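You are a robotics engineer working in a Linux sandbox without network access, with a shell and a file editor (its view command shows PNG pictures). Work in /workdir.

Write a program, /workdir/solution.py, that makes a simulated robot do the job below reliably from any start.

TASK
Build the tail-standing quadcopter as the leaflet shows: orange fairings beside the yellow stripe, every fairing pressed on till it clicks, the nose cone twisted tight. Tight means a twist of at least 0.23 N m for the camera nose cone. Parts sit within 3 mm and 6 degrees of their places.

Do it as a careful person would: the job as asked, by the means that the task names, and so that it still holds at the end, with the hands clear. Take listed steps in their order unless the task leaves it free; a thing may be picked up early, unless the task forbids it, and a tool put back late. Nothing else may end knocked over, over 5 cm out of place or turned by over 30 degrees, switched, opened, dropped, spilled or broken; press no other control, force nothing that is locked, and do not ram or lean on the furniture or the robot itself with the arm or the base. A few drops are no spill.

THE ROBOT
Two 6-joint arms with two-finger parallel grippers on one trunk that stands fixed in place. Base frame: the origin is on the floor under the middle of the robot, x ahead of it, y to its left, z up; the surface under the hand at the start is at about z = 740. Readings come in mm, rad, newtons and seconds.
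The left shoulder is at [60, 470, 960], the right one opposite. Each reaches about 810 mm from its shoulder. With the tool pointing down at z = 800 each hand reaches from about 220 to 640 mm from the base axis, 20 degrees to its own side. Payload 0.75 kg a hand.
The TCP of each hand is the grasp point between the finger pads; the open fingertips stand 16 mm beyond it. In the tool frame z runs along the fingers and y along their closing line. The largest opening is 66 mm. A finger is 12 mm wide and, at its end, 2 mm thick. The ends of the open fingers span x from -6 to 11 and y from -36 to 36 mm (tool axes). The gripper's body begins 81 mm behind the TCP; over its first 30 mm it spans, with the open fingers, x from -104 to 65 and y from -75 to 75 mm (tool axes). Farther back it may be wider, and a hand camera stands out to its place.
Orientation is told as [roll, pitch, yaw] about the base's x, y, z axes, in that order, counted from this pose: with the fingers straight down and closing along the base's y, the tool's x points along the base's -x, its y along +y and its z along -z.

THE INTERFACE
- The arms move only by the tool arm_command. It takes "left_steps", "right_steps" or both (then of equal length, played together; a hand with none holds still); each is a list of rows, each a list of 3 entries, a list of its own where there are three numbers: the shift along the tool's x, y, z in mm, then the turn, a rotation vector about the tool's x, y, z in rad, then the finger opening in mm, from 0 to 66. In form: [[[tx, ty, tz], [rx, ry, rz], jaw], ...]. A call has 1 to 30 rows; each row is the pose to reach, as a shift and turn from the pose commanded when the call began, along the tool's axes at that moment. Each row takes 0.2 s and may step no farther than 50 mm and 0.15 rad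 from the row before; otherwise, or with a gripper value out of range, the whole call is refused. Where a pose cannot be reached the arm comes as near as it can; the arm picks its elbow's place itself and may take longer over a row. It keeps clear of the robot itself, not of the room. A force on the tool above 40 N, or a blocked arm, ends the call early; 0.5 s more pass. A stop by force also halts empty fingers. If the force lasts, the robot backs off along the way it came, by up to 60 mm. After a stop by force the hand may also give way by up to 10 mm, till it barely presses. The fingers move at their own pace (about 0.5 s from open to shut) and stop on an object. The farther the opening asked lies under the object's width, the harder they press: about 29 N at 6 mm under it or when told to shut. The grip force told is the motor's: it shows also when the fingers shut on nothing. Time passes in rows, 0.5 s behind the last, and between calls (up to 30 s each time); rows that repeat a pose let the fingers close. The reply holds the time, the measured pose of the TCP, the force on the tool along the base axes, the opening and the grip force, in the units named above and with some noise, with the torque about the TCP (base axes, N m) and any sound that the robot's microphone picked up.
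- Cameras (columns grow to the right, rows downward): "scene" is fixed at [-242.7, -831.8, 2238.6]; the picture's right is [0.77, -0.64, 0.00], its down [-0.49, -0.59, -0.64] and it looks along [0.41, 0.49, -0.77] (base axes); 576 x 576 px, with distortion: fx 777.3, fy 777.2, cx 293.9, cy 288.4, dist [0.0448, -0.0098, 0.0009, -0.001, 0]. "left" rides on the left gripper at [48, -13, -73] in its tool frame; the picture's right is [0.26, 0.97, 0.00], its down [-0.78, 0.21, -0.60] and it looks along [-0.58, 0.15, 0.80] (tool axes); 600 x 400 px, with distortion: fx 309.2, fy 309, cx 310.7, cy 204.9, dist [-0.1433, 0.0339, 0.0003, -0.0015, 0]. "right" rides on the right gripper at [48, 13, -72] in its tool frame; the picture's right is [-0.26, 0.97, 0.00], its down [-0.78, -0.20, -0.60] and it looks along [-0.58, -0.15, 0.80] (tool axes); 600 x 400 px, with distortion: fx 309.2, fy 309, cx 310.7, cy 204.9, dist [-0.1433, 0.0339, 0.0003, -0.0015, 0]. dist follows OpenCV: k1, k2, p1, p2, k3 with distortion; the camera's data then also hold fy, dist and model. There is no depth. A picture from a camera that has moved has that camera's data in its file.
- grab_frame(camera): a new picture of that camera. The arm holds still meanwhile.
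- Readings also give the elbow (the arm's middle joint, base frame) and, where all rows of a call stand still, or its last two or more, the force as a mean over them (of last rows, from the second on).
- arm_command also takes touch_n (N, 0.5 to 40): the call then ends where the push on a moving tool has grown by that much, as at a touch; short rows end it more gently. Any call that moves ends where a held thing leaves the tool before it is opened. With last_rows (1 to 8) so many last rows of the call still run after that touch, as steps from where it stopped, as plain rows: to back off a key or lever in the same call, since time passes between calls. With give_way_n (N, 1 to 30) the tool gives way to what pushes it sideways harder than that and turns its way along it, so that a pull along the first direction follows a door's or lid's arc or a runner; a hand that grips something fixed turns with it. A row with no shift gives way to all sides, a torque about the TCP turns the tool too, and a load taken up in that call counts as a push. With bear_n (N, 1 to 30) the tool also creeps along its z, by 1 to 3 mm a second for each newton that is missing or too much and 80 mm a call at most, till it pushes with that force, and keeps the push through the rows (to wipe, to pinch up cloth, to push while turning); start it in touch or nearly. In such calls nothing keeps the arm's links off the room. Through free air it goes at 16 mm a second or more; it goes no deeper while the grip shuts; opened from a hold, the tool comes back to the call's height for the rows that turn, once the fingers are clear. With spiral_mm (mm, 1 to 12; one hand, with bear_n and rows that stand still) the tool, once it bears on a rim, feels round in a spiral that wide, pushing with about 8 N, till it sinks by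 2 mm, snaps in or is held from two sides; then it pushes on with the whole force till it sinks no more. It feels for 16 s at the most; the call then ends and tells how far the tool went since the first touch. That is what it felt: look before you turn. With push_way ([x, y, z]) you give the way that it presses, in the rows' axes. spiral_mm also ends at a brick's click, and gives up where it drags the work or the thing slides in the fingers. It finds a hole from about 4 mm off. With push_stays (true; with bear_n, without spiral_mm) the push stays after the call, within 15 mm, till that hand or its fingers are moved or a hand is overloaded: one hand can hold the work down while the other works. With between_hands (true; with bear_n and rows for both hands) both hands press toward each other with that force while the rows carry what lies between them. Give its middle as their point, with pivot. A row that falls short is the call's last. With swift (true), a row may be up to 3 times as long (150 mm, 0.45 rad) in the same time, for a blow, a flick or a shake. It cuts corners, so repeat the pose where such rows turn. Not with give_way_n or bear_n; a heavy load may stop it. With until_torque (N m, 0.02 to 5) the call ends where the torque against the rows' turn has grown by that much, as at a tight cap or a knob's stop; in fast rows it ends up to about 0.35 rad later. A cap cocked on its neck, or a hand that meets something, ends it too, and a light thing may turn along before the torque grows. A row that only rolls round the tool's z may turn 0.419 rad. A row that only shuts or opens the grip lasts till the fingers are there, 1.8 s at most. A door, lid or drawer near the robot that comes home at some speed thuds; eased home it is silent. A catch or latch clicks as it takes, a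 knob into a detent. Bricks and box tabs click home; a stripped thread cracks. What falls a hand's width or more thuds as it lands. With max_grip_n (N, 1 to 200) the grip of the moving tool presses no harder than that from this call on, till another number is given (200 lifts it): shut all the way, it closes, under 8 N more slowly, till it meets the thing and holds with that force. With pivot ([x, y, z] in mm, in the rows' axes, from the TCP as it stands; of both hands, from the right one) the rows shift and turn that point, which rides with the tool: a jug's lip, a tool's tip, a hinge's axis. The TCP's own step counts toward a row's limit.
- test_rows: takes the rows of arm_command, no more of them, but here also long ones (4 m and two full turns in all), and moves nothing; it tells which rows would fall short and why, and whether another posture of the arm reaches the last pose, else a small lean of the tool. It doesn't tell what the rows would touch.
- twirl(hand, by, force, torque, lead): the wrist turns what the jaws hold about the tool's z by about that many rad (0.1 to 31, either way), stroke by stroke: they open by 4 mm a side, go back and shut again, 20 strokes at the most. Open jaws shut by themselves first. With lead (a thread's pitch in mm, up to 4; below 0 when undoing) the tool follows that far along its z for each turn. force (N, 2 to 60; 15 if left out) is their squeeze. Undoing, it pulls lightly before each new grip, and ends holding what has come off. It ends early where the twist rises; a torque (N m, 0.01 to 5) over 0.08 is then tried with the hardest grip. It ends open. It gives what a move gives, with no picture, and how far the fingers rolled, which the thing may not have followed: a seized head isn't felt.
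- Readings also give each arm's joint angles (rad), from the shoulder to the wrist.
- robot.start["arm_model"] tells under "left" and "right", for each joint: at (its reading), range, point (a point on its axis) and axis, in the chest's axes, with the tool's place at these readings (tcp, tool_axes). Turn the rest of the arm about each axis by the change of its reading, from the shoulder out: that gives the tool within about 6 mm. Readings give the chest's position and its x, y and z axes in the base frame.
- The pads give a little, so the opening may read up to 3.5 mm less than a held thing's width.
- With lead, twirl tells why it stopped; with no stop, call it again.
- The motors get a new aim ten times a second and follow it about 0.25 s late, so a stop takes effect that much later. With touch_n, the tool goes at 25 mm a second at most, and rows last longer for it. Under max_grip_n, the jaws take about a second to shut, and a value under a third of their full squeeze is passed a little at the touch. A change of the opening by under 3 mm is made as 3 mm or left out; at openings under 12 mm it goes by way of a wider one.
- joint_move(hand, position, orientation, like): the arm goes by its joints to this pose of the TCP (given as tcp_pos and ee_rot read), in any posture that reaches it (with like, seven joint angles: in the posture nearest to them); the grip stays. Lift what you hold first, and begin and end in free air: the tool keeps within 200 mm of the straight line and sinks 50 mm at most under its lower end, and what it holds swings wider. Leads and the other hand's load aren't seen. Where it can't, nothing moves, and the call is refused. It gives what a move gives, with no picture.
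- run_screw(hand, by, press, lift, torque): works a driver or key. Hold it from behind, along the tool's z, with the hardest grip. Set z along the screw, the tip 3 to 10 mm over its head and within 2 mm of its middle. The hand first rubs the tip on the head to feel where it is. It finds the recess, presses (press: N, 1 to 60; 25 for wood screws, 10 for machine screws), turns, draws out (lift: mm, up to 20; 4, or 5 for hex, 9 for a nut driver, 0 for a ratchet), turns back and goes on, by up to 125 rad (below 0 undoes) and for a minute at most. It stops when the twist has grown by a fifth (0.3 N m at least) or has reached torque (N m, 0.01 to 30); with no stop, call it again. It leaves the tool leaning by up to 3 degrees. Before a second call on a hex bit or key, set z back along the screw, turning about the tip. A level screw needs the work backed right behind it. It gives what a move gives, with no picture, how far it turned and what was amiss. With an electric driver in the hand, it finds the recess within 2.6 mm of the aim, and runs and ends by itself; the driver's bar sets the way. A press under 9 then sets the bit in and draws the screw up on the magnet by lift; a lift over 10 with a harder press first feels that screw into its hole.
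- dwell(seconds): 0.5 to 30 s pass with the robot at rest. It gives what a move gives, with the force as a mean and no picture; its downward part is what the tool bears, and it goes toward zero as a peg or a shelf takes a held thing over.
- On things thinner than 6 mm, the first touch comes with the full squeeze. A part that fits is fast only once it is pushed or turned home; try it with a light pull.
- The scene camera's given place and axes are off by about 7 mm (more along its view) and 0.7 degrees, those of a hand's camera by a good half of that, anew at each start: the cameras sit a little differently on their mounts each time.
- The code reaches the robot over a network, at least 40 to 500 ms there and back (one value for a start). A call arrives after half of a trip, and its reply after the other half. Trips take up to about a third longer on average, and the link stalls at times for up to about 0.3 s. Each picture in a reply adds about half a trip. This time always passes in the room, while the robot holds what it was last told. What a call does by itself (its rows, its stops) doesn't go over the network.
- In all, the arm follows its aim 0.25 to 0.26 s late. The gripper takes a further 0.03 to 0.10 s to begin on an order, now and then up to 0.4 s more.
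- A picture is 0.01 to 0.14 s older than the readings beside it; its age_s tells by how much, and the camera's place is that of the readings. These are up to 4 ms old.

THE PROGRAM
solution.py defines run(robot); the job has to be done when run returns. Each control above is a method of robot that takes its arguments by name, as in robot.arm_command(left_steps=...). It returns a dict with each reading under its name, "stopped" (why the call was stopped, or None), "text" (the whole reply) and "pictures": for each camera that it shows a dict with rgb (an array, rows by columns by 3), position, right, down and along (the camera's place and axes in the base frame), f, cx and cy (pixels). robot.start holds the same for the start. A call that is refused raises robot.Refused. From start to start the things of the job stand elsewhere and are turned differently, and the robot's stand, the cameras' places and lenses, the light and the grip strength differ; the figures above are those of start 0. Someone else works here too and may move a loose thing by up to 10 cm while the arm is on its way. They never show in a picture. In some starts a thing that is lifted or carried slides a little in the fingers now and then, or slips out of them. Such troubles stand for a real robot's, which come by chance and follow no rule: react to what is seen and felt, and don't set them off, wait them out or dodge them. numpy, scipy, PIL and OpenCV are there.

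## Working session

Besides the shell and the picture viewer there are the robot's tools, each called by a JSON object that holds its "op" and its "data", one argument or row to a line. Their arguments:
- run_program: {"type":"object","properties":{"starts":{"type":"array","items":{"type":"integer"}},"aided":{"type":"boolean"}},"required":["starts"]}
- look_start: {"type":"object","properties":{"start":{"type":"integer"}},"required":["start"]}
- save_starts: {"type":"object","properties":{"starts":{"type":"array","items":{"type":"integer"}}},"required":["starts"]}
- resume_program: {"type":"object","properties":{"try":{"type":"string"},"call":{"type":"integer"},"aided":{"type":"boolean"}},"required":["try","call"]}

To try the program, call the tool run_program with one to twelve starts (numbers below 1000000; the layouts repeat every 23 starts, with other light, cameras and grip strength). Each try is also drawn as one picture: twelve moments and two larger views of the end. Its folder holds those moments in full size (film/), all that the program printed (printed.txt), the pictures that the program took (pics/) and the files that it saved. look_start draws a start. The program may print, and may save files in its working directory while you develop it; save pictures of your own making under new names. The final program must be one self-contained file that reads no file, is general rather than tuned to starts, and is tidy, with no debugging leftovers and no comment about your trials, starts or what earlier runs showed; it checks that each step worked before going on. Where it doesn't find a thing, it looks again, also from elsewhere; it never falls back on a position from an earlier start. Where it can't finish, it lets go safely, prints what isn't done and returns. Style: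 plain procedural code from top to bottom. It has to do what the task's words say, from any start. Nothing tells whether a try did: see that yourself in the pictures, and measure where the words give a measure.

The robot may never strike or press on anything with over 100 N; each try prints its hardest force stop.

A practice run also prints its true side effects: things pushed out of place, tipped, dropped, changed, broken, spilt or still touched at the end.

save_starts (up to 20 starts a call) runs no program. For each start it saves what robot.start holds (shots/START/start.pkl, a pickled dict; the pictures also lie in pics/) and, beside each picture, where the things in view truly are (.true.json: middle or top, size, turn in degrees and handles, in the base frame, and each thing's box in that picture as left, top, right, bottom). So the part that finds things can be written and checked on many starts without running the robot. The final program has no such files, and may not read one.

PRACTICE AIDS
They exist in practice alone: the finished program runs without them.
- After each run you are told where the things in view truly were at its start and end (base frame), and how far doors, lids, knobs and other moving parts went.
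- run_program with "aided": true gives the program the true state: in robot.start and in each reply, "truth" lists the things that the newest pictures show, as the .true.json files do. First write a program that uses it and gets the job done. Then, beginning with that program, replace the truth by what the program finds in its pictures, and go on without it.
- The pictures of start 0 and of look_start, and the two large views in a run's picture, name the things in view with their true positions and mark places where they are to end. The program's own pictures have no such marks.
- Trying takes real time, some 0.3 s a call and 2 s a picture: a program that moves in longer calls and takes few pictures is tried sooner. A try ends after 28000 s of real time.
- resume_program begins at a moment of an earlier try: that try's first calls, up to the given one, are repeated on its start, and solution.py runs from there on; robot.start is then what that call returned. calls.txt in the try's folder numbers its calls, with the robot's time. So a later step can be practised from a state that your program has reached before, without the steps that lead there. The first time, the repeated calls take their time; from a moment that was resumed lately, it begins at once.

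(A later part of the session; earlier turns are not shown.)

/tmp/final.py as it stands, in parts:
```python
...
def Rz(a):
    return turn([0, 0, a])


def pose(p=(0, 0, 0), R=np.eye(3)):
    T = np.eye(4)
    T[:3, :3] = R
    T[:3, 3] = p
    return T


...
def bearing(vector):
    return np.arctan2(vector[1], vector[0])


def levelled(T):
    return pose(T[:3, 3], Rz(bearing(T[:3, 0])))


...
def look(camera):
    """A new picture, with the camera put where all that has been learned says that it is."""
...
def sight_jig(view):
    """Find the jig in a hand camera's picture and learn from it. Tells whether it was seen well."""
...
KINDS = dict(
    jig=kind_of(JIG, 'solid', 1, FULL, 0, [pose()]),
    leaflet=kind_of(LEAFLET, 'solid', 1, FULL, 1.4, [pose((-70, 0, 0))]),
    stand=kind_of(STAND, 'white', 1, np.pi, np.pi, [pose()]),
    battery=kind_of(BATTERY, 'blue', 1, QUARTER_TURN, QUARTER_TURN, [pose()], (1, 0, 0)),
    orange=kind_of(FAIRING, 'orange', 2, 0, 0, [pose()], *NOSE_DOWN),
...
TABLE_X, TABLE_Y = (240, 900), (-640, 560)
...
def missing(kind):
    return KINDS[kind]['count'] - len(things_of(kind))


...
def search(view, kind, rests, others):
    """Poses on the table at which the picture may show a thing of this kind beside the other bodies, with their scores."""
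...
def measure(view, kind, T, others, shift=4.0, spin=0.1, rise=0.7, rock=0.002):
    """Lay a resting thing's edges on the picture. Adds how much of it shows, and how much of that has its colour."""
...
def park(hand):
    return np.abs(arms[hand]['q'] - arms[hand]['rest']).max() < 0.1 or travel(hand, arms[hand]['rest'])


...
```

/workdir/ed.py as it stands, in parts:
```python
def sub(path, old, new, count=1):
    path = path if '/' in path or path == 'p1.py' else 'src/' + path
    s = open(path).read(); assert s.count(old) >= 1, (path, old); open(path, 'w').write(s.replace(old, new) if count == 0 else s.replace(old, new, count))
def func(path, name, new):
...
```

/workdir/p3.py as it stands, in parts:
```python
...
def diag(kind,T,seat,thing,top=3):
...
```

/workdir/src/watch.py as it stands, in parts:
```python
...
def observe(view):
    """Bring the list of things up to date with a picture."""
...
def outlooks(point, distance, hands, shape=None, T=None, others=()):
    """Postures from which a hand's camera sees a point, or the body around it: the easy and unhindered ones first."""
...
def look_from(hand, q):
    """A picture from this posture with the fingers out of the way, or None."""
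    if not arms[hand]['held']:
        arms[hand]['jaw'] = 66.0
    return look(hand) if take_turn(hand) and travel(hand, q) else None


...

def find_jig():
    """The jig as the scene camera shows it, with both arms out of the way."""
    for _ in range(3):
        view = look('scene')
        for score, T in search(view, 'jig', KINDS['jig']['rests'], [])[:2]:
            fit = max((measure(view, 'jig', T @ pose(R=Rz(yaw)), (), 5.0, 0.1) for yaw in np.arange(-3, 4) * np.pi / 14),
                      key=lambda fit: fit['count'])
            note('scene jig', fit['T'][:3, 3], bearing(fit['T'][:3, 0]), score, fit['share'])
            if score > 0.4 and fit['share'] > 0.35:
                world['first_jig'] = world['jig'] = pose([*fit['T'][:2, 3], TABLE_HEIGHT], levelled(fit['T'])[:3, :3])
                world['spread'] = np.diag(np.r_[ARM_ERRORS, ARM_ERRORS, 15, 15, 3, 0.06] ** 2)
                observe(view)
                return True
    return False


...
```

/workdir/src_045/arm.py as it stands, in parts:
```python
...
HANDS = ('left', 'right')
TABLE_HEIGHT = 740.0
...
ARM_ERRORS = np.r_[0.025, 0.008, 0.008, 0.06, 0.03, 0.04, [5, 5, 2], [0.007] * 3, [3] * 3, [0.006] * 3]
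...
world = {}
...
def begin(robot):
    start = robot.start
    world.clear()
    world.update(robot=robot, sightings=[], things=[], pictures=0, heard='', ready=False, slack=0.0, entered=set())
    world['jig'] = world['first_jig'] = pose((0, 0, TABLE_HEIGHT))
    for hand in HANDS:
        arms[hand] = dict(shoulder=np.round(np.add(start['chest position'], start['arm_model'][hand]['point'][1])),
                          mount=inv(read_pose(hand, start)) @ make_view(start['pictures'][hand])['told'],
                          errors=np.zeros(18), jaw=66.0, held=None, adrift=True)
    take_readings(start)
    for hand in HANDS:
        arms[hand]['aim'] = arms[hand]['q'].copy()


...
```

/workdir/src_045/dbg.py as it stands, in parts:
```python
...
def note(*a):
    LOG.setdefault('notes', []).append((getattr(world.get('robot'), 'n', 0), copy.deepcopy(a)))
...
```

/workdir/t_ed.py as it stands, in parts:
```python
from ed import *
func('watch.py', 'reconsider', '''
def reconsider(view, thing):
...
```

View /workdir/v/a.png

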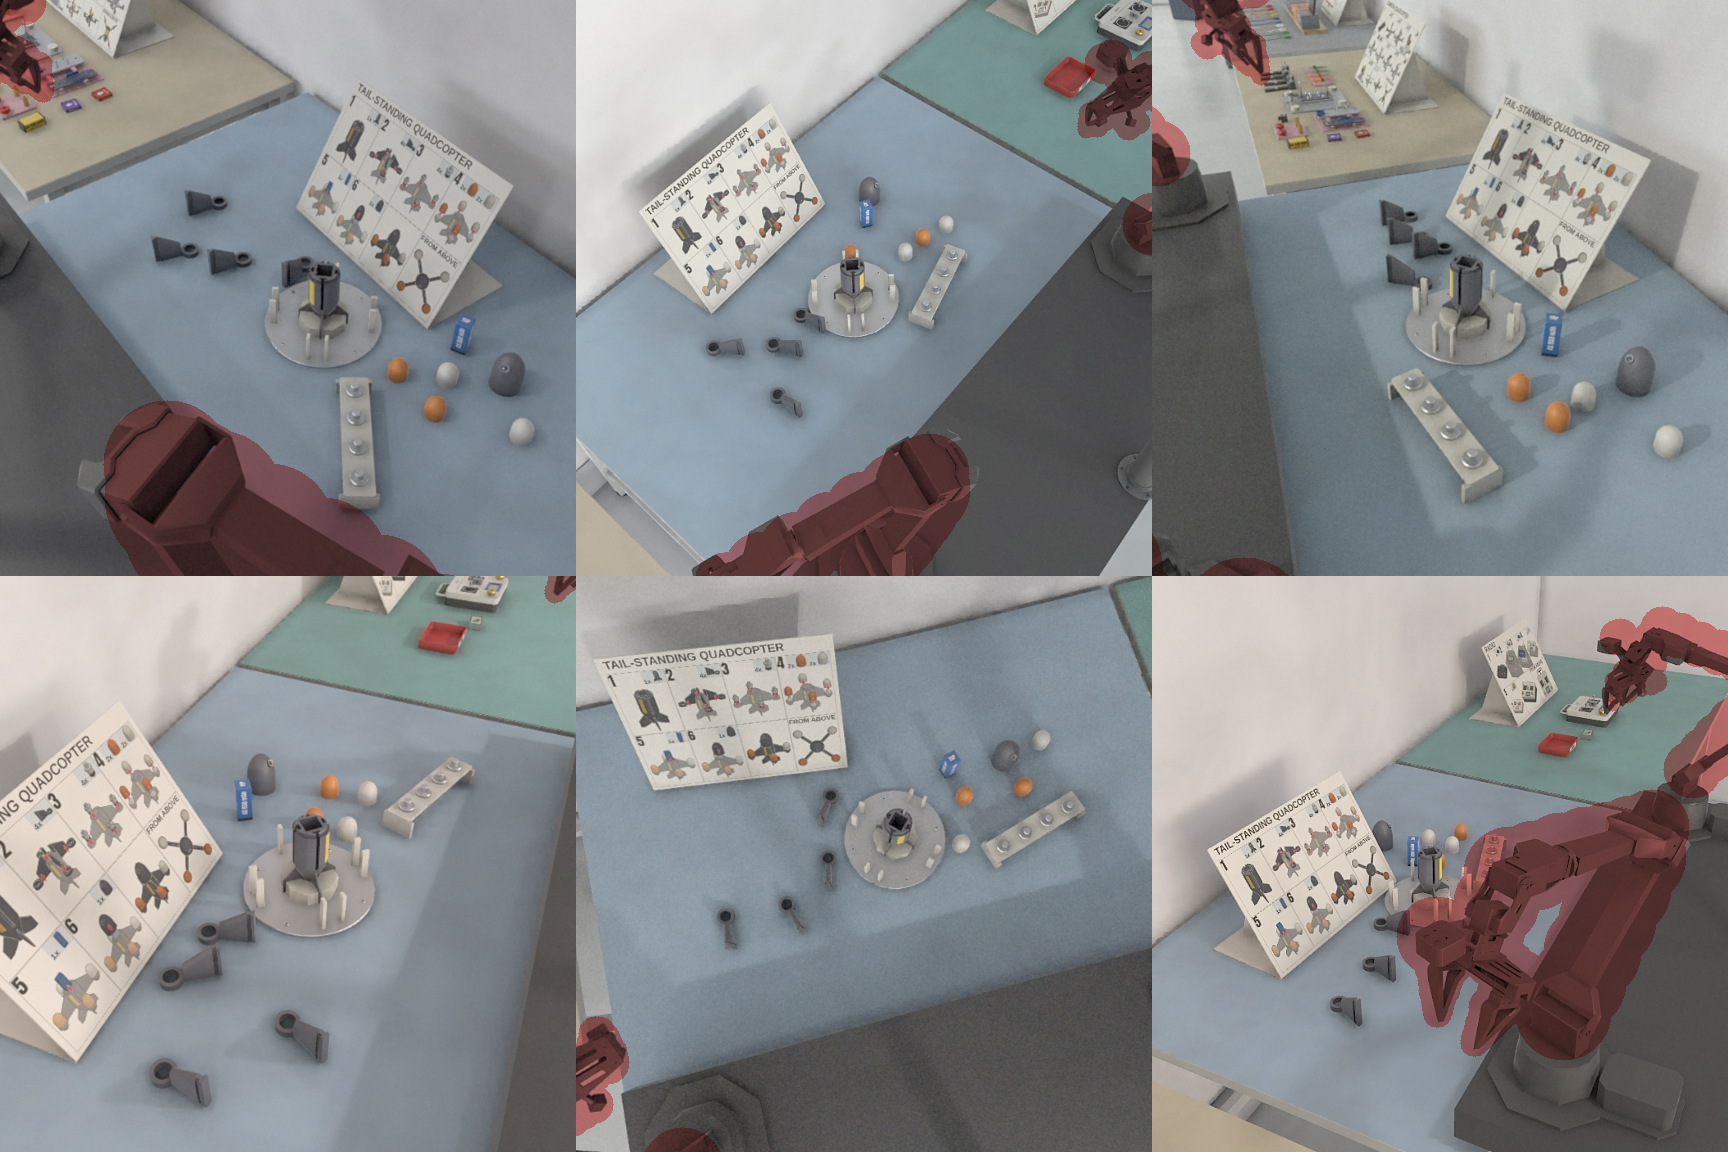

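```bash
cd /workdir; cat > edit17.py <<'E'
from ed import *
func('watch.py','find_jig','''def jig_candidates(view):
    return [T for _, T in search(view, 'jig', KINDS['jig']['rests'], [])[:5]] if view else []


def place_jig(T):
    world['first_jig'] = world['jig'] = pose([*T[:2, 3], TABLE_HEIGHT], levelled(T)[:3, :3])


def find_jig():
    """Find the jig with the scene camera or, failing that, with the hands' cameras from high above the table."""
    view = look('scene')
    for T in jig_candidates(view):
        fit = max((measure(view, 'jig', T @ pose(R=Rz(yaw)), (), 5.0, 0.1) for yaw in np.arange(-3, 4) * np.pi / 14), key=evidence)
        note('scene jig', fit['T'][:3, 3], bearing(fit['T'][:3, 0]), fit['share'])
        if fit['share'] > 0.45 and fit['count'] > 500:
            place_jig(fit['T'])
            observe(view)
            return True
    for hand, q in outlooks(np.array([np.mean(TABLE_X), 0, TABLE_HEIGHT + 120]), 380.0, HANDS)[::3]:
        view = look_from(hand, q)
        for T in jig_candidates(view):
            place_jig(T)
            if sight_jig(view):
                observe(view)
                park(hand)
                observe(look('scene'))
                return True
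        place_jig(pose())
    return False
''')
sub('arm.py','''    world['jig'] = world['first_jig'] = pose((0, 0, TABLE_HEIGHT))
''','''    world['jig'] = world['first_jig'] = pose((0, 0, TABLE_HEIGHT))
    world['spread'] = np.diag(np.r_[ARM_ERRORS, ARM_ERRORS, 15, 15, 3, 0.06] ** 2)
''')
E
python3 edit17.py; cat src/dbg.py src/full.py; cat src/task.py
```

```text
import pickle, time, copy, os, sys
np.set_printoptions(suppress=True, precision=2, linewidth=200)
LOG = dict(calls=[], pics=[]); T0 = time.time()
def slim(r): return {k: v for k, v in r.items() if k not in ('pictures', 'arm_model')}
class Spy:
    def __init__(s, robot, n0=0):
        s.r = robot; s.start = robot.start; s.Refused = robot.Refused; s.n = n0; s.truth = robot.start.get('truth')
    def __getattr__(s, name):
        f = getattr(s.r, name)
        def call(**kw):
            s.n += 1
            flush()
            t0 = time.time(); r = f(**kw); LOG['t_' + name] = LOG.get('t_' + name, 0) + time.time() - t0
            if r.get('truth'): s.truth = r['truth']
            e = dict(n=s.n, name=name, kw={k: v for k, v in kw.items() if 'steps' not in k}, r=slim(r), tag=LOG.get('tag', ''),
                     aim={h: arms[h]['aim'].copy() for h in arms if 'aim' in arms[h]})
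            with open('calls.pkl', 'ab') as out: pickle.dump(e, out)
            if name == 'grab_frame':
                c = kw['camera']
                LOG['pics'].append(dict(n=s.n, tag=LOG.get('tag', ''), cam=c, r=r, state=slim(world['reply']), snap=snapshot(True)))
            else:
                ex = [l for l in r['text'].split('\n') if not l.startswith(('left_', 'right_', 'chest', 'clock', 'stop')) and 'joints allow' not in l]
                if ex or r['stopped']: note('!!', (r['stopped'] or '')[:110], ' | '.join(ex)[:220])
            return r
        return call
def flush():
    if LOG['pics']:
        with open('log.pkl', 'ab') as out: pickle.dump(dict(LOG['pics'].pop(), after=snapshot(True)), out)
    if LOG.get('notes'):
        with open('notes.txt', 'a') as out: out.write(''.join('%d %s\n' % (n, ' '.join(fmt(x) for x in a)) for n, a in LOG.pop('notes')))
def snapshot(light=False):
    memo = {id(t['view']): 0 for t in world.get('things', []) + [a['held'] for a in arms.values() if a['held']] if 'view' in t}
    return copy.deepcopy(({k: v for k, v in world.items() if k not in ('robot', 'reply') and not (light and k in ('sightings', 'scene'))}, arms), memo)
def checkpoint(name):
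    pickle.dump((world['robot'].n, snapshot()), open(f'cp_{name}.pkl', 'wb')); print('CP', name, world['robot'].n)
def restore(robot, path, call=None):
    import glob
    n, (w, a) = pickle.load(open(glob.glob('/workdir/runs/' + path)[0], 'rb'))
    world.clear(); world.update(w); arms.update(a); world['robot'] = Spy(robot, call or n)
    if 'left_tcp_pos' in robot.start: take_readings(robot.start)
    else: take_readings(world['robot'].dwell(seconds=0.5))
def dump():
    print('real', int(time.time() - T0), {k[2:]: int(v) for k, v in LOG.items() if k.startswith('t_')})
    import resource; print('MB', resource.getrusage(0).ru_maxrss // 1024, 'cpu', int(time.process_time())); flush()
def tag(t): LOG['tag'] = t
def truth(name):
    t = world['robot'].truth
    t = t['things'] if isinstance(t, dict) and 'things' in t else t
    return [x for x in t if x['name'] == name]
D = np.radians
def guarded(f):
    def run(robot):
        try: f(robot)
        except Exception:
            import traceback; print(traceback.format_exc()[-1200:])
        dump()
    return run
def note(*a):
    LOG.setdefault('notes', []).append((getattr(world.get('robot'), 'n', 0), copy.deepcopy(a)))
def fmt(x):
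    if isinstance(x, (float, np.floating)): return '%.2f' % x
    if isinstance(x, (np.ndarray, list)): return '[' + ' '.join(('%.1f' if abs(v) > 0.25 else '%.2f') % v for v in x) + ']'
    if isinstance(x, tuple) and len(x) == 16: return '%.0f,%.0f,%.0f,z%.1f' % (x[3], x[7], np.degrees(np.arctan2(x[4], x[0])), x[10])
    if isinstance(x, tuple): return '(' + ','.join(fmt(v) for v in x) + ')'
    return str(x)
def stage():
    take_readings(world['robot'].dwell(seconds=0.5))
    pickle.dump((world['robot'].n, snapshot()), open(f"cp_{world['robot'].n}.pkl", 'wb')); note('CP', len(open_steps()), 'open', world['reply']['clock'])
_measure_seated = measure_seated
def measure_seated(view, kind, seat, T, others):
    best = _measure_seated(view, kind, seat, T, others)
    note('seated', kind, seat, gap(best['T'], seat_pose(seat))[[0, 1, 2, 5]], best['share'], best['colour'], best['shown'], 'COCKED' * int(is_cocked(best['T'])))
    return best
class Late(Exception): pass
_play = play
def play(*a, **k):
    if world['reply']['clock'] > CAP: raise Late
    return _play(*a, **k)
CAP = 2600
_run = run
@guarded
def run(robot):
    try: _run(Spy(robot))
    except Late: print('late', len(open_steps()))


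# ---------------------------------------------------------------- taking and fitting one part

def holding(hand):
    held = arms[hand]['held']
    return bool(held) and 0.6 * held['grasp']['width'] < arms[hand]['width'] < held['grasp']['width'] + 4


def slid_poses(view, shape, grip, others):
    """The few best fitting poses, in the tool's frame, that a part may have slid to between the fingers."""
    poses = [pose(TIP, Ry(tilt)) @ pose(-TIP) @ grip for tilt in np.arange(-1.5, 1.51, 0.05)]
    return scan(view, shape, poses, np.array([(x, 0, z) for x in range(-18, 19) for z in range(-18, 19)]), others)


def outdoes(fit, rival):
    """Whether a fit is so much better than its rival that it is to be believed; the farther off it lies, the better it must be."""
    off = gap(fit['T'], rival['T'])
    near = np.linalg.norm(off[:3]) < 2.5 and np.linalg.norm(off[3:]) < 0.06
    return fit['count'] > (1.2 if near else 1.5) * rival['count'] + 10 and (near or fit['share'] > 0.42)


def regard_held(hand):
    """Measure how the held part sits in the fingers. Gives the picture."""
    view, thing, tool = look(hand), arms[hand]['held'], tool_pose(hand)
    shape, grip = KINDS[thing['kind']]['shape'], thing['grip']
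    local = dict(view, T=inv(tool) @ view['T'])
    others = [(body, inv(tool) @ T) for body, T in bodies_but(thing)]
    spread = spread_about(TIP, grip, [1.5, 0.6, 1.5, 0.015, 0.05, 0.015])
    best = match(local, shape, grip, spread, others, (9, 7, 5, 4, 3, 2, 1.5))
    if best['share'] < 0.85 * thing['clear']:
        slid = [match(local, shape, start, spread, others, (6, 4, 3, 2, 1.5)) for start in slid_poses(local, shape, grip, others)]
        best = max([best] + [fit for fit in slid if outdoes(fit, best)], key=lambda fit: fit['count'] * fit['share'])
    note('held', thing['kind'], gap(inv(grip) @ best['T'], pose()), best['share'], best['count'])
    if best['share'] > 0.3:
        thing.update(grip=best['T'], T=tool @ best['T'], clear=max(best['share'], 0.9 * thing['clear']))
    return view


def withdraw(hand):
    start = tool_pose(hand)
    for _ in range(2):
        if glide(hand, backed(start, LOOK_BACK), 15.0):
            break


def let_go(hand, opening):
    """Open the fingers and draw them back."""
    relax(hand)
    arms[hand]['held'] = None
    set_jaw(hand, opening)
    withdraw(hand)


def give_up_lost(hand):
    """The part has left the fingers: get clear and look for it."""
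    thing, spot = arms[hand]['held'], tool_pose(hand)[:3, 3]
    note('LOST', thing['kind'], spot)
    let_go(hand, thing['grasp']['openings'][1])
    forget(thing)
    observe(look(hand))
    seek(thing['kind'], spot)


def sighted(hand, thing):
    """Take a picture of the thing that the hand is about to grip. Tells whether it was measured in it."""
    view = look(hand)
    if thing['seat'] is None or thing['seat'][0] == 'stand':
        for loose in things_of('stand') if thing['seat'] else [thing]:
            loose['clarity'] = 0.0
        observe(view)
    if thing['seat'] and remeasure(view, thing) is False and not thing['done']:
        forget(thing)
    if not is_known(thing) or thing['seen_in'] != view['number']:
        return False
    if thing['seat'] is None:
        reconsider(view, thing)
    if thing['kind'] == 'cone' and not thing['done'] and not is_lying(thing['T']):
        face_cone(view, thing)
    return True


def approach(hand, thing, grasp, opening):
    """Bring the open fingers around a part, looking at it twice on the way. Tells whether they got there."""
    planned = thing['T']
    q = joints_for(hand, backed(thing['T'] @ grasp['T'], LOOK_BACK), 603.0)
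    arms[hand]['jaw'] = 66.0
    if q is None or not (take_turn(hand) and travel(hand, q)):
        return False
    for distance in (40, 0):
        if not (sighted(hand, thing) or (distance == 0 and is_known(thing))):
            note('not sighted', thing['kind'])
            break
        goal, moved = thing['T'] @ grasp['T'], gap(thing['T'], planned)
        cost = station_cost(hand, goal, 8, opening, grasp['width'], surroundings(thing), slack=1.5)
        if np.linalg.norm(moved[:3]) > 25 or np.linalg.norm(moved[3:]) > 0.35 or cost == np.inf:
            note('replan', thing['kind'], moved, cost)
            break
        arms[hand]['jaw'] = opening
        if not glide(hand, backed(goal, distance) if distance else raised(goal, 5)):
            break
        if not distance and hover(hand, goal, TIP, lambda miss, k: np.abs(miss).max() < 1.1 + 0.2 * k, 5, 5.0):
            return True
    withdraw(hand)
    return False


def squeezed(grip, kind, point):
    """A part's pose in the tool's frame after the shutting fingers have centred it and squared its flat faces."""
    if kind in ('wing', 'battery'):
        face = grip[:3, np.abs(grip[1, :2]).argmax()]
        grip = pose(TIP, turn(np.cross(face * np.sign(face[1]), [0, 1, 0]))) @ pose(-TIP) @ grip
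    return pose((0, -apply(grip, point)[1], 0)) @ grip


def pick(move):
    """Grip a part and lift it clear. Tells whether it is held."""
    hand, thing, grasp = move['hand'], move['thing'], move['grasp']
    depth = depth_of(thing)
    if not approach(hand, thing, grasp, move['opening']):
        return False
    grip = squeezed(inv(tool_pose(hand)) @ thing['T'], thing['kind'], grasp['point'])
    set_jaw(hand, 0)
    note('gripped', thing['kind'], hand, arms[hand]['width'], world['reply'][hand + '_grasp_force'])
    if abs(arms[hand]['width'] - grasp['width']) > 4:
        let_go(hand, move['opening'])
        observe(look(hand))
        return False
    thing.update(grasp=grasp, grip=grip, seat=('hand', hand), clear=0.7, done=False)
    arms[hand]['held'] = thing
    glide(hand, raised(tool_pose(hand), depth + 22), 5.0)
    if holding(hand):
        regard_held(hand)
    return holding(hand)


def tool_for(hand, seat, spin, height):
    """The tool pose that puts the held part at a height above its place in a seat, turned about its own axis by spin."""
    return raised(seat_pose(seat) @ pose(R=Rz(spin)), height) @ inv(arms[hand]['held']['grip'])


def foot_of(hand):
    thing = arms[hand]['held']
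    return apply(tool_pose(hand) @ thing['grip'], FEET[thing['kind']])


def foot_offset(hand, seat):
    """From the place of the held part's foot in the seat to where it is."""
    return foot_of(hand) - apply(seat_pose(seat), FEET[arms[hand]['held']['kind']])


def regard_seat(hand, seat):
    """Measure the held part and, in the same picture, what it is to go into. Gives the picture."""
    view = regard_held(hand)
    if seat[0] in ('slot', 'bay', 'nose'):
        remeasure_fuselage(view)
    elif seat[0] in BEARERS:
        remeasure(view, bearer_of(seat))
    else:
        observe(view)
    return view


def station_for(hand, seat, solids):
    """Cost, turn and opening for placing the held part as it now sits in the fingers."""
    thing, (rim, _, free) = arms[hand]['held'], SEATS[seat[0]]
    grasp = dict(thing['grasp'], T=inv(thing['grip']))
    return best_station(hand, thing['kind'], raised(seat_pose(seat), free), grasp, rim - free + 6, solids, 0.3, 0.7)


def placeable(hand, seat, spin, opening):
    thing, (rim, _, free) = arms[hand]['held'], SEATS[seat[0]]
    solids = surroundings(thing)
    if seat[0] == 'table' and gaps(balls_in(KINDS[thing['kind']]['shape'], seat_pose(seat)), solids).min() < 10:
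        return False
    return station_cost(hand, tool_for(hand, seat, spin, free), rim - free + 3, opening, arms[hand]['width'], solids, slack=2.0) < np.inf


def come_over(hand, seat):
    """Carry the held part to where the camera sees it over a seat. Gives the turn and the opening for placing it, or None."""
    for _ in range(3):
        cost, spin, opening = station_for(hand, seat, surroundings(arms[hand]['held']))
        if cost == np.inf:
            note('no station')
            return None
        q = joints_for(hand, within_reach(hand, backed(tool_for(hand, seat, spin, CLEAR_HEIGHTS[seat[0]]), 42)), 603.0)
        if q is None or not travel(hand, q) or not holding(hand):
            return None
        regard_seat(hand, seat)
        if not seat_exists(seat):
            return None
        if placeable(hand, seat, spin, opening):
            return spin, opening
        note('not placeable')
    return None


def rise_clear(hand, seat):
    """Lift the held part straight up, as far as it is lower than where it may be moved sideways over a seat."""
    lack = CLEAR_HEIGHTS[seat[0]] - foot_offset(hand, seat)[2]
    return lack < 0 or glide(hand, raised(tool_pose(hand), lack), 4.0)


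def descend(hand, seat, height, step):
    """Lower the held part step by step to a height above its place. Gives how far it lags if it is held up, else 0."""
    expected = foot_offset(hand, seat)[2]
    while foot_offset(hand, seat)[2] > height + 0.7:
        depth = min(step, foot_offset(hand, seat)[2] - height + 1)
        expected -= depth
        if not ease(hand, (0, 0, -depth)):
            break
        if foot_offset(hand, seat)[2] - expected > 4.5:
            return foot_offset(hand, seat)[2] - expected
    return 0.0


def lined_up(miss, tries):
    """Whether a foot that hovers over a seat is well aimed at it, has dipped into it already, or is held up above it."""
    return miss[2] < -5 or (np.hypot(*miss[:2]) < 0.45 + 0.06 * tries and miss[2] < 3) or (miss[2] > 6 and tries > 0)


def enter(hand, seat, spin, opening):
    """Bring the held part's foot into the mouth of a seat, trying around if it lands on the rim. Tells whether it is in.

    A fairing all but touches the wing's tip, so it comes down a little farther out."""
    thing = arms[hand]['held']
    rim, inside, _ = SEATS[seat[0]]
    outward, rise = (3.5, 6.0) if seat[0] == 'cap' else (0.0, 10.0)
    shy = pose(outward * unit((seat_pose(seat) - world['fuselage'])[:3, 3] * [1, 1, 0]))
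    spot, high = 0, True
    world['entered'].add(seat)
    for _ in range(10):
        if high and not (rise_clear(hand, seat) and glide(hand, shy @ tool_for(hand, seat, spin, CLEAR_HEIGHTS[seat[0]]))):
            return False
        aside = 0.5 * np.sqrt(spot) * np.array([np.cos(2.4 * spot), np.sin(2.4 * spot), 0])
        goal = pose(aside) @ tool_for(hand, seat, spin, rim + 3)
        if glide(hand, raised(shy @ goal if high else goal, rise - 1)):
            if hover(hand, goal, apply(thing['grip'], FEET[thing['kind']]), lined_up, 8, rise):
                descend(hand, seat, inside - 1, 8.0)
< truncated lines 325-326 >
...return False
        regard_seat(hand, seat)
        if not seat_exists(seat):
            return False
        miss = foot_offset(hand, seat)
        note('probe', seat, spot, miss @ seat_pose(seat)[:3, :3], world['reply'][hand + '_wrist_force'])
        if miss[2] < inside and np.hypot(*miss[:2]) < (5 if seat[0] in ('ring', 'stand') else 3):
            return True
        spot, high = spot + (np.hypot(*(miss - aside)[:2]) < 0.9), miss[2] > rim + 6
        glide(hand, raised(tool_pose(hand), max(rim + 4 - miss[2], 3)), 4.0)
        if not placeable(hand, seat, spin, opening):
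            note('not placeable')
            break
    return False


def centre_ring(hand, seat):
    """A wing has play in its slot, and a motor passes between the jig's posts only with the ring brought to their middle.

    A ring that is far out catches beside a post, so the motor draws it across on a rising way. Tells whether the way is free."""
    across = world['jig'][:3, :3] @ Rz(world['stripe'] + DIAGONALS[seat[1]])[:, 1]

    def way_to_middle():
        return (world['jig'][:3, 3] - foot_of(hand)) @ across * across

    for tries in range(6):
        off = np.linalg.norm(way_to_middle())
        note('ring off', -way_to_middle() @ across, foot_offset(hand, seat)[2])
        if off < 1.3 or foot_offset(hand, seat)[2] > SEATS['ring'][0] - 1:
            break
        if off < 3.2:
            ease(hand, way_to_middle())
        else:
            for height, share in ((12, 0), (19 + min(tries, 3), 1), (13, 1)):
                glide(hand, pose(share * way_to_middle() + [0, 0, height - foot_offset(hand, seat)[2]]) @ tool_pose(hand), 2.0)
                note('   drawn', -way_to_middle() @ across, foot_offset(hand, seat)[2])
        regard_held(hand)
    wing = bearer_of(seat)
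    wing['T'] = turned(wing['T'], bearing(apply(inv(wing['T']), foot_of(hand))))
    return np.linalg.norm(way_to_middle()) < 2.8 or foot_offset(hand, seat)[2] < 8


def lead_down(hand, seat, opening):
    """Lead the part on down, a wing or the battery as far as the fingers have good room. Tells whether it may be let go."""
    arm, free = arms[hand], SEATS[seat[0]][2]
    solids, home = surroundings(arm['held']), raised(tool_pose(hand), -foot_offset(hand, seat)[2])
    height = free
    if seat[0] in ('slot', 'bay'):
        limit = station_cost(hand, raised(home, free), 0, opening, arm['width'], solids) + 0.5
        while height > 4 and station_cost(hand, raised(home, height - 8), 0, opening, arm['width'], solids) < limit:
            height -= 4
    for _ in range(3):
        if seat[0] == 'ring' and not centre_ring(hand, seat):
            break
        lag = descend(hand, seat, height, 12.0)
        if foot_offset(hand, seat)[2] < free + 2.5:
            return True
        note('held up', foot_offset(hand, seat), lag)
        if not (lag and holding(hand) and ease(hand, (0, 0, lag))):
            break
    return False


def has_snapped():
    return 'snap' in world['heard'] or 'click' in world['heard']


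def press(hand):
    """Push the held fairing down, ever harder, till it is heard to snap on. Tells whether it did."""
    base, point = arms[hand]['aim'].copy(), arms[hand]['held']['grip'][:3, 3]
    for force in (12, 18, 23, 28, 32):
        if has_snapped() or not bear(hand, force, point, base):
            break
        note('press', force, world['heard'][:30], world['reply'][hand + '_wrist_force'])
    relax(hand)
    return has_snapped()


def insert(hand, seat, spin, opening):
    """Bring the held part as far into a seat as the hand is to take it, starting afresh if it sticks. Tells whether it is there."""
    for _ in range(3):
        if not enter(hand, seat, spin, opening):
            break
        if lead_down(hand, seat, opening) and (seat[0] != 'cap' or press(hand)):
            return True
        if not (holding(hand) and rise_clear(hand, seat)):
            break
        regard_seat(hand, seat)
        if not (seat_exists(seat) and placeable(hand, seat, spin, opening)):
            break
    return False


def set_down(hand, seat, spin, opening):
    """Stand or lay the held part on the table and look how it came to rest."""
    thing = arms[hand]['held']
    if not (glide(hand, tool_for(hand, seat, spin, 15)) and glide(hand, tool_for(hand, seat, spin, 4), 3.0)
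            and ease(hand, (0, 0, -foot_offset(hand, seat)[2] - 2))):
        return False
    thing.update(T=tool_pose(hand) @ thing['grip'] @ pose(R=Rz(-spin)), seat=None)
    thing['T'] = flattened(thing)
    let_go(hand, opening)
    observe(look(hand))
    return True


def fit_in(hand, seat, spin, opening):
    """Put the held part into a seat, let go and check that it is home. The cone is first turned onto its thread."""
    thing = arms[hand]['held']
    world['heard'] = ''
    if not insert(hand, seat, spin, opening):
        if holding(hand) and seat_exists(seat):
            rise_clear(hand, seat)
        return False
    note('release', seat, foot_offset(hand, seat))
    thing.update(T=raised(seat_pose(seat) @ pose(R=Rz(spin)), 3 * (seat[0] == 'nose')), seat=seat)
    if seat[0] == 'nose':
        turn_cone(hand, thing, CLOCKWISE, FIRST_TURN)
    let_go(hand, opening)
    view = inspect(hand, thing, look(hand))
    thing['done'] = seat[0] == 'cap' or is_home(thing)
    if view is None and seat[0] != 'cap':
        forget(thing)
        seek(thing['kind'], seat_pose(seat)[:3, 3])
    note('fitted', seat, view is not None, thing['done'], gap(thing['T'], seat_pose(seat)))
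    return True


def place(hand, seat):
    """Carry the held part to a seat and leave it there. Tells whether it was let go."""
    station = come_over(hand, seat)
    return station is not None and (set_down if seat[0] == 'table' else fit_in)(hand, seat, *station)


def set_aside(hand):
    """Put the held part in the nearest free place: upright or, failing that, as it hangs in the fingers."""
    thing, tool = arms[hand]['held'], tool_pose(hand)
    solids, best = surroundings(thing), (np.inf, None)
    for rest in (None, resting(KINDS[thing['kind']]['shape'], (tool @ thing['grip'])[2, :3])):
        for stop, cost in stopovers(thing['kind'], rest, solids):
            cost += np.linalg.norm((seat_pose(stop) - tool)[:3, 3]) / 300
            if cost < best[0]:
                best = min(best, (cost + station_for(hand, stop, solids)[0], stop), key=lambda entry: entry[0])
        if best[1]:
            note('set aside', best[1], best[0])
            place(hand, best[1])
            return


def carry_out(move):
    """Make one move. Whatever goes wrong, the hand ends empty and the list of things is up to date."""
    hand, thing = move['hand'], move['thing']
    note('MOVE', thing['kind'], hand, move['seat'], move['cost'], np.degrees(np.arccos(-move['grasp']['T'][2, 2])), thing['T'][:3, 3])
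    if not (pick(move) and place(hand, move['seat'])):
        thing['misses'].append(move['hold'])
    for slack in SLACKS:
        if holding(hand):
            world['slack'] = max(world['slack'], slack)
            set_aside(hand)
    if arms[hand]['held']:
        give_up_lost(hand)


# ---------------------------------------------------------------- twisting the nose cone

# Readings of the twist, in N m; the joints' friction makes up to 0.2 of them.
TIGHT_TWIST, SURE_TWIST = 0.45, 0.72
CONE_WIDTH, CONE_PUSH, THREAD_DROP, FIRST_TURN, UNDOING_TURN = 54.5, 7.0, 1.5, 0.3, 2.0
CLOCKWISE, ANTICLOCKWISE = -1, 1


def plan_stroke(cone, way):
    """The hand, first grasp and length of the best stroke that the cone can be given this way round, or None."""
    solids, step, best = surroundings(cone), np.pi / 36, (-np.inf, None)
    for hand, lean in itertools.product(HANDS, (33, 40, 46, 52)):
        outward = bearing(cone['T'][:3, 3] - arms[hand]['shoulder']) - bearing(cone['T'][:3, 0])
        grasps = pinch((0, 0, 19), outward + way * np.arange(-14, 15) * step, [lean], CONE_WIDTH, (66, 66))
        costs = [station_cost(hand, cone['T'] @ grasp['T'], 10, 66, CONE_WIDTH, solids) for grasp in grasps]
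        for first, count in itertools.product(range(17), range(4, 13)):
            worth = 0.5 * count - max(costs[first:first + count + 1])
            if worth > best[0]:
                best = worth, (hand, grasps[first], count * step)
    return best[1]


def turn_cone(hand, cone, way, length):
    """Shut the fingers on the cone and turn it till it resists. Gives the greatest twist that was felt.

    The cone is pushed down all the while, so that it stays on its neck where the thread doesn't hold it."""
    set_jaw(hand, 0)
    start, axis, twist = tool_pose(hand), cone['T'][:3, 3], 0.0
    angles = way * np.arange(0.04, length, 0.04)
    path = [joints_for(hand, pose(axis + [0, 0, THREAD_DROP * angle], Rz(angle)) @ pose(-axis) @ start, 604.5) for angle in angles]
    path = list(itertools.takewhile(lambda q: q is not None, path))
    aims = [aim + push_lead(hand, q, TIP, CONE_PUSH) for aim, q in zip(aims_for(hand, path, arms[hand]['q']), path)]
    bear(hand, CONE_PUSH, TIP, arms[hand]['aim'].copy())
    while aims and twist < SURE_TWIST and abs(arms[hand]['width'] - CONE_WIDTH) < 4:
        count = 1 if twist > TIGHT_TWIST else 2
        if not play(hand, aims[:count], hold=2):
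            break
        aims, twist = aims[count:], max(twist, world['reply'][hand + '_moment'][2])
        note('twist', np.degrees(gap(tool_pose(hand), start)[5]), world['reply'][hand + '_moment'][2], world['heard'][:30])
    cone.update(T=turned(cone['T'], gap(tool_pose(hand), start)[5]), faced=False)
    return twist


def lens_bearing(cone):
    """How far the cone's lens is turned from the stripe."""
    return bearing((inv(world['fuselage']) @ cone['T'])[:3, 0])


def stroke(cone, way, longest=FULL):
    """Give the cone one stroke and look whether it still sits on its neck. Gives the twist that was felt."""
    plan, twist = daring(plan_stroke, cone, way), 0.0
    if plan is None:
        return twist
    hand, grasp, length = plan
    if approach(hand, cone, grasp, 66):
        twist = turn_cone(hand, cone, way, min(length, longest))
        let_go(hand, 66)
    if inspect(hand, cone, look(hand)) is None:
        forget(cone)
        seek('cone', cone['T'][:3, 3])
    cone['done'] = is_known(cone) and not is_cocked(cone['T'])
    note('stroke', hand, twist, np.degrees(lens_bearing(cone)), cone['T'][2, 3] - world['jig'][2, 3], cone['done'])
    return twist


def tighten(cone):
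    """Twist the cone stroke by stroke till it stops against a twist well over the one that is asked. Tells whether it did."""
    for _ in range(6):
        before = cone['T']
        twist = stroke(cone, CLOCKWISE)
        if not cone['done']:
            break
        if twist > TIGHT_TWIST:
            find_lens(cone)
            if twist > SURE_TWIST or abs(gap(cone['T'], before)[5]) < 0.1:
                return True
    return False


def is_askew(cone):
    """Whether the tightened cone's lens has ended beside the stripe instead of over it."""
    return abs(lens_bearing(cone)) > (0.09 if cone['faced'] else 0.5)


def loosen(cone):
    """Turn the cone back till it is well off its thread, so that it can be lifted alone and set on afresh."""
    tight, undone = dict(cone), 0.0
    for _ in range(5):
        before = cone['T']
        stroke(cone, ANTICLOCKWISE, max(UNDOING_TURN + 0.1 - undone, 0.4))
        undone += gap(cone['T'], before)[5]
        if cone['done'] and undone > UNDOING_TURN:
            measured = find_lens(cone) and tight['faced']
            cone['done'] = measured and abs(gap(cone['T'], tight['T'])[5]) < QUARTER_TURN + 0.2
        if not cone['done']:
            return


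# ---------------------------------------------------------------- the job

MOST_MISSES = 8


def daring(plan, *things):
    """The move that a plan gives with the usual room around the hand or, failing that, with less."""
    for slack in SLACKS:
        world['slack'] = slack
        move = plan(*things)
        if move:
            return move
    world['slack'] = 0.0
    return None


def make_room():
    """Before anything is built, set the parts in the open that the quadcopter would shut in."""
    for _ in range(8):
        world['slack'] = 0.0
        thing = shut_in_part()
        move = thing and daring(plan_clearing, thing)
        if not move:
            return
        carry_out(move)


def open_steps():
    return [(kind, seat) for kind, seat in steps() if not (thing_at(*seat) and thing_at(*seat)['done'])]


def plan_filling(things, seat):
    kind = things[0]['kind']
    placing = placings(kind, seat, holds_for(kind, 'standing'), surroundings(thing_at(*seat)), 0.3)
    return placing and (plan_move(things, seat, placing) or plan_clearing(things[0]))


def plan_step(kind, seat):
    """The next move toward filling a seat, or None. Parts that have fallen over are stood up first."""
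    for thing in loose_parts():
        move = is_lying(thing['T']) and len(thing['misses']) < MOST_MISSES and daring(plan_clearing, thing)
        if move:
            return move
    filled_seats = [earlier for _, earlier in steps()[:steps().index((kind, seat))]]
    spare = [thing for thing in things_of(kind) if thing['seat'] not in filled_seats and not is_lying(thing['T'])]
    spare = [thing for thing in spare if thing['seat'] == seat] or spare
    spare = [thing for thing in spare if len(thing['misses']) < MOST_MISSES]
    near = [thing for thing in loose_parts() if np.linalg.norm((thing['T'] - seat_pose(seat))[:2, 3]) < 150]
    return spare and (daring(plan_filling, spare, seat) or cheapest_move(map(plan_clearing, near)))


def advance(kind, seat):
    """Make one move toward filling a seat. Tells whether there is hope for it."""
    move = plan_step(kind, seat)
    if move:
        carry_out(move)
        return True
    lacking = missing(kind)
    seek(kind, world['jig'][:3, 3])
    return missing(kind) < lacking


def fill_seats():
    """Do the leaflet's steps in their order. Tells whether every part is in its place."""
    for _ in range(70):
        if not (open_steps() and advance(*open_steps()[0])):
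            break
        stage()
    return not open_steps()


def build():
    """Fit all parts and tighten the nose cone. Gives a list of what isn't done."""
    stage()
    make_room()
    for tries_left in (2, 1, 0):
        if not fill_seats():
            break
        cone = thing_at('nose', 0)
        if tighten(cone):
            if not is_askew(cone):
                return []
            if not tries_left:
                return ["nose cone's lens over the stripe"]
            loosen(cone)
    return ['%s in %s %d' % (kind, *seat) for kind, seat in open_steps()] + ['nose cone twisted tight']


def run(robot):
    undone = build() if get_ready(robot) else ['the whole job, as the jig with the fuselage was not found']
    for hand in HANDS:
        park(hand)
    print('Not done: ' + '; '.join(undone) if undone else 'The quadcopter is built.')
```

```bash
cd /workdir; cat > src/e47.py <<'E'
_cands = jig_candidates
def jig_candidates(view):
    return [] if view and view['camera'] == 'scene' else _cands(view)
def build():
    print(world['jig'][:3, 3], world['first_jig'][:3, 3], world['stripe'], world['reply']['clock'], [(k, missing(k)) for k in KINDS if missing(k)])
    return []
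E
./mk.sh dbg.py e47.py full.py; python3 lint.py | grep -v "unused local"; ./nt.sh 046_start221 170 | grep -v -e hover -e twist -e '^[0-9]* held' -e seated -e fuselage -e gripped | cut -c1-150 | head -150
```

```text
unused: ['D', 'checkpoint', 'finger_shape', 'os', 'restore', 'sys', 'tag', 'truth']
25 found right wing [538.4 161.7 740.7] [-0.00 0.00 1.0] 1.08 0.59
46 gone wing [536.5 179.2 739.9] 0.92
46 found left wing [493.4 233.8 740.2] [0.00 0.00 1.0] 1.16 0.58
50 stripe [153.2 -160.0 -50.0 -160.0]
51 CP 14 open 152.50
51 MOVE wing left (table,350,120,30,z1.0) 2.92 0.00 [431.5 298.0 739.9]
70 CP 14 open 193.80
70 MOVE wing right (slot,0) 0.42 45.00 [350.6 120.2 740.6]
96 probe (slot,0) 0 [2.5 -1.3 65.1] [2.9 3.9 5.7]
103 probe (slot,0) 0 [-0.09 -0.20 56.7] [1.5 2.2 3.9]
104 release (slot,0) [-0.3 -0.4 45.7]
112 fitted (slot,0) True True [0.14 -0.18 -0.7 -0.00 0.00 0.00]
113 CP 13 open 300.50
113 MOVE wing left (slot,3) 0.97 38.00 [493.7 233.8 739.9]
134 probe (slot,3) 0 [-0.22 -0.20 56.7] [-1.0 3.3 2.8]
135 release (slot,3) [-0.16 -0.3 46.1]
139 fitted (slot,3) True True [0.5 0.7 -0.9 0.00 0.00 0.03]
140 CP 12 open 358.20
140 MOVE wing left (table,350,0,-150,z1.0) 2.68 0.00 [546.8 305.2 740.5]
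160 CP 12 open 402.90
160 MOVE wing left (slot,1) 0.18 20.00 [348.1 1.0 740.0]
182 probe (slot,1) 0 [-0.5 1.5 65.1] [-5.2 5.6 8.9]
188 probe (slot,1) 0 [-0.5 0.06 57.6] [1.6 -1.0 3.6]
193 release (slot,1) [0.3 -0.5 1.0]
197 fitted (slot,1) True True [0.3 -0.14 -0.4 0.00 0.00 0.01]
198 CP 11 open 488.10
198 MOVE wing left (table,295,0,-90,z1.0) 2.61 10.00 [531.5 171.4 740.1]
218 CP 11 open 530.60
218 MOVE wing right (slot,2) 0.09 20.00 [295.5 0.6 739.8]
239 probe (slot,2) 0 [-0.3 -0.20 57.6] [0.6 2.0 2.8]
244 release (slot,2) [-0.18 0.4 1.3]
248 fitted (slot,2) True True [-0.13 0.4 0.22 -0.00 0.00 -0.00]
249 CP 10 open 605.90
249 MOVE motor left (ring,0) 0.43 46.00 [354.9 -179.9 779.6]
269 probe (ring,0) 0 [0.16 0.05 16.8] [-11.6 5.2 3.3]
269 ring off 2.75 16.77
271 ring off 0.28 15.57
273 release (ring,0) [1.9 -0.5 13.1]
277 fitted (ring,0) True True [0.15 -0.3 -0.4 0.00 -0.00 -2.0]
278 CP 9 open 675.70
278 MOVE motor right (ring,3) 0.99 33.00 [372.6 -231.8 777.9]
297 probe (ring,3) 0 [0.17 -0.17 15.8] [2.6 3.1 3.0]
297 ring off 4.00 15.79
298    drawn 4.11 12.00
299    drawn -0.06 17.91
300    drawn -1.32 9.61
301 ring off -1.51 9.69
303 ring off -1.43 6.16
305 ring off -0.80 5.48
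305 release (ring,3) [0.03 -0.01 5.5]
309 fitted (ring,3) True True [-0.9 0.03 -0.5 -0.00 0.00 -0.3]
310 CP 8 open 743.40
310 MOVE motor right (ring,1) 1.03 33.00 [388.1 -281.0 779.1]
333 probe (ring,1) 0 [-0.4 0.08 17.2] [1.6 2.8 4.0]
333 ring off 0.32 17.16
334 release (ring,1) [0.5 -0.06 11.3]
338 fitted (ring,1) True True [-0.24 0.3 -0.4 -0.00 0.00 -3.0]
339 CP 7 open 809.20
339 MOVE motor right (ring,2) 0.03 12.00 [402.3 -333.8 778.6]
360 probe (ring,2) 0 [-1.0 0.16 17.5] [1.0 1.4 2.7]
360 ring off 0.44 17.54
361 release (ring,2) [1.0 0.5 12.6]
365 fitted (ring,2) True True [-0.5 -1.0 -0.3 -0.00 0.00 0.4]
366 CP 6 open 869.30
366 MOVE white right (table,295,-60,0,z1.0) 4.20 12.00 [597.8 -221.8 740.8]
385 CP 6 open 914.00
385 MOVE white left (cap,0) 1.67 51.00 [293.9 -60.5 739.9]
408 probe (cap,0) 0 [0.3 0.18 1.5] [-4.4 1.3 5.0]
411 press 12  [-10.4 3.9 15.6]
412 !!  heard: snap
412 press 18 : snap [-7.3 4.8 19.2]
413 release (cap,0) [0.3 -1.1 0.10]
417 fitted (cap,0) True True [0.3 -0.11 0.5 0.00 0.00 2.1]
418 CP 5 open 993.00
418 MOVE white right (cap,3) 1.74 51.00 [494.5 -328.4 740.1]
438 probe (cap,3) 0 [-0.5 -0.3 1.9] [1.4 -0.6 3.0]
440 press 12  [-12.3 -6.2 13.0]
441 !!  heard: snap
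441 press 18 : snap [4.2 0.4 16.7]
442 release (cap,3) [0.10 0.06 -1.4]
446 fitted (cap,3) True True [0.07 -1.3 -0.6 -0.00 0.00 -2.5]
447 CP 4 open 1062.60
447 MOVE orange right (cap,1) 1.57 51.00 [534.5 -179.8 739.5]
469 probe (cap,1) 0 [-0.07 -1.0 1.6] [-4.1 -8.0 3.9]
473 press 12  [-5.7 -8.3 14.2]
474 !!  heard: snap
474 press 18 : snap [1.4 7.8 17.4]
475 release (cap,1) [1.0 0.6 -0.02]
479 fitted (cap,1) True True [0.8 0.7 -0.3 -0.00 -0.00 -1.4]
480 CP 3 open 1136.90
480 MOVE orange right (cap,2) 0.03 12.00 [581.9 -326.0 739.7]
498 probe (cap,2) 0 [-0.4 0.3 1.3] [1.0 2.1 3.1]
502 press 12  [-4.2 -5.0 16.2]
503 !!  heard: snap
503 press 18 : snap [-4.5 -2.7 20.4]
504 release (cap,2) [0.8 0.6 -0.25]
508 fitted (cap,2) True True [0.5 0.8 -0.7 -0.00 0.00 1.4]
509 CP 2 open 1198.00
509 MOVE battery right (bay,0) 0.33 40.00 [707.7 -182.9 739.5]
531 probe (bay,0) 0 [1.9 -0.6 54.6] [1.4 3.9 9.2]
538 probe (bay,0) 0 [1.1 0.17 54.4] [1.8 2.7 10.0]
547 probe (bay,0) 0 [2.4 -0.02 55.4] [5.6 5.9 5.6]
555 probe (bay,0) 0 [2.3 -0.20 55.3] [0.9 2.7 5.0]
561 probe (bay,0) 0 [2.9 -0.07 55.3] [4.6 4.1 6.5]
569 probe (bay,0) 0 [1.9 -0.6 55.9] [0.9 1.6 4.4]
576 probe (bay,0) 0 [0.7 -0.09 54.8] [2.3 3.8 6.9]
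582 probe (bay,0) 1 [1.7 -0.02 54.6] [1.5 2.5 8.9]
587 probe (bay,0) 1 [1.7 -0.20 55.3] [0.3 1.6 6.3]
594 probe (bay,0) 1 [1.1 0.09 54.7] [1.2 2.8 8.2]
596 set aside (table,350,60,0,z1.0) 1.16
606 CP 2 open 1401.10
606 MOVE battery right (bay,0) 0.73 33.00 [349.0 60.9 736.8]
629 probe (bay,0) 0 [-0.4 0.05 49.5] [2.7 5.1 3.5]
633 release (bay,0) [-0.18 0.3 23.9]
637 fitted (bay,0) True True [-0.6 -0.4 -1.5 0.00 -0.00 -1.6]
638 CP 1 open 1469.50
638 MOVE cone right (nose,0) 0.23 33.00 [673.0 -282.3 740.1]
640 lens True -30.46 0.96
640 replan cone [0.8 -0.5 -0.3 0.00 0.00 -0.7] inf
642 CP 1 open 1479.20
642 MOVE cone right (nose,0) 1.24 46.00 [673.7 -282.8 739.8]
644 lens True -29.70 0.99
646 lens True -29.70 0.97
661 probe (nose,0) 0 [-0.8 -0.18 3.1] [-0.7 -1.2 2.7]
661 release (nose,0) [0.18 -0.8 3.1]
671 fitted (nose,0) True True [0.5 0.03 2.0 -0.00 0.00 -0.3]
672 CP 0 open 1540.40
700 stroke left 0.28 14.91 131.63 True
725 stroke left 0.81 -16.29 131.02 True
727 lens True -6.09 0.94
753 stroke left 0.00 52.88 133.32 True
780 stroke left 0.00 112.39 134.77 True
783 lens True 112.00 0.95
783 MOVE cone right (nose,0) 0.72 33.00 [532.4 2.6 874.3]
785 lens True 117.53 0.53
787 lens True 113.35 0.51
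803 probe (nose,0) 0 [0.08 0.08 2.6] [-3.0 -2.8 4.0]
803 release (nose,0) [-0.08 0.08 2.6]
813 fitted (nose,0) True True [-0.10 -0.4 2.4 0.00 -0.00 -0.3]
814 CP 0 open 1831.50
841 stroke left 0.24 14.77 131.45 True
863 stroke left 0.90 -13.89 130.80 True
865 lens True -2.34 0.93
```

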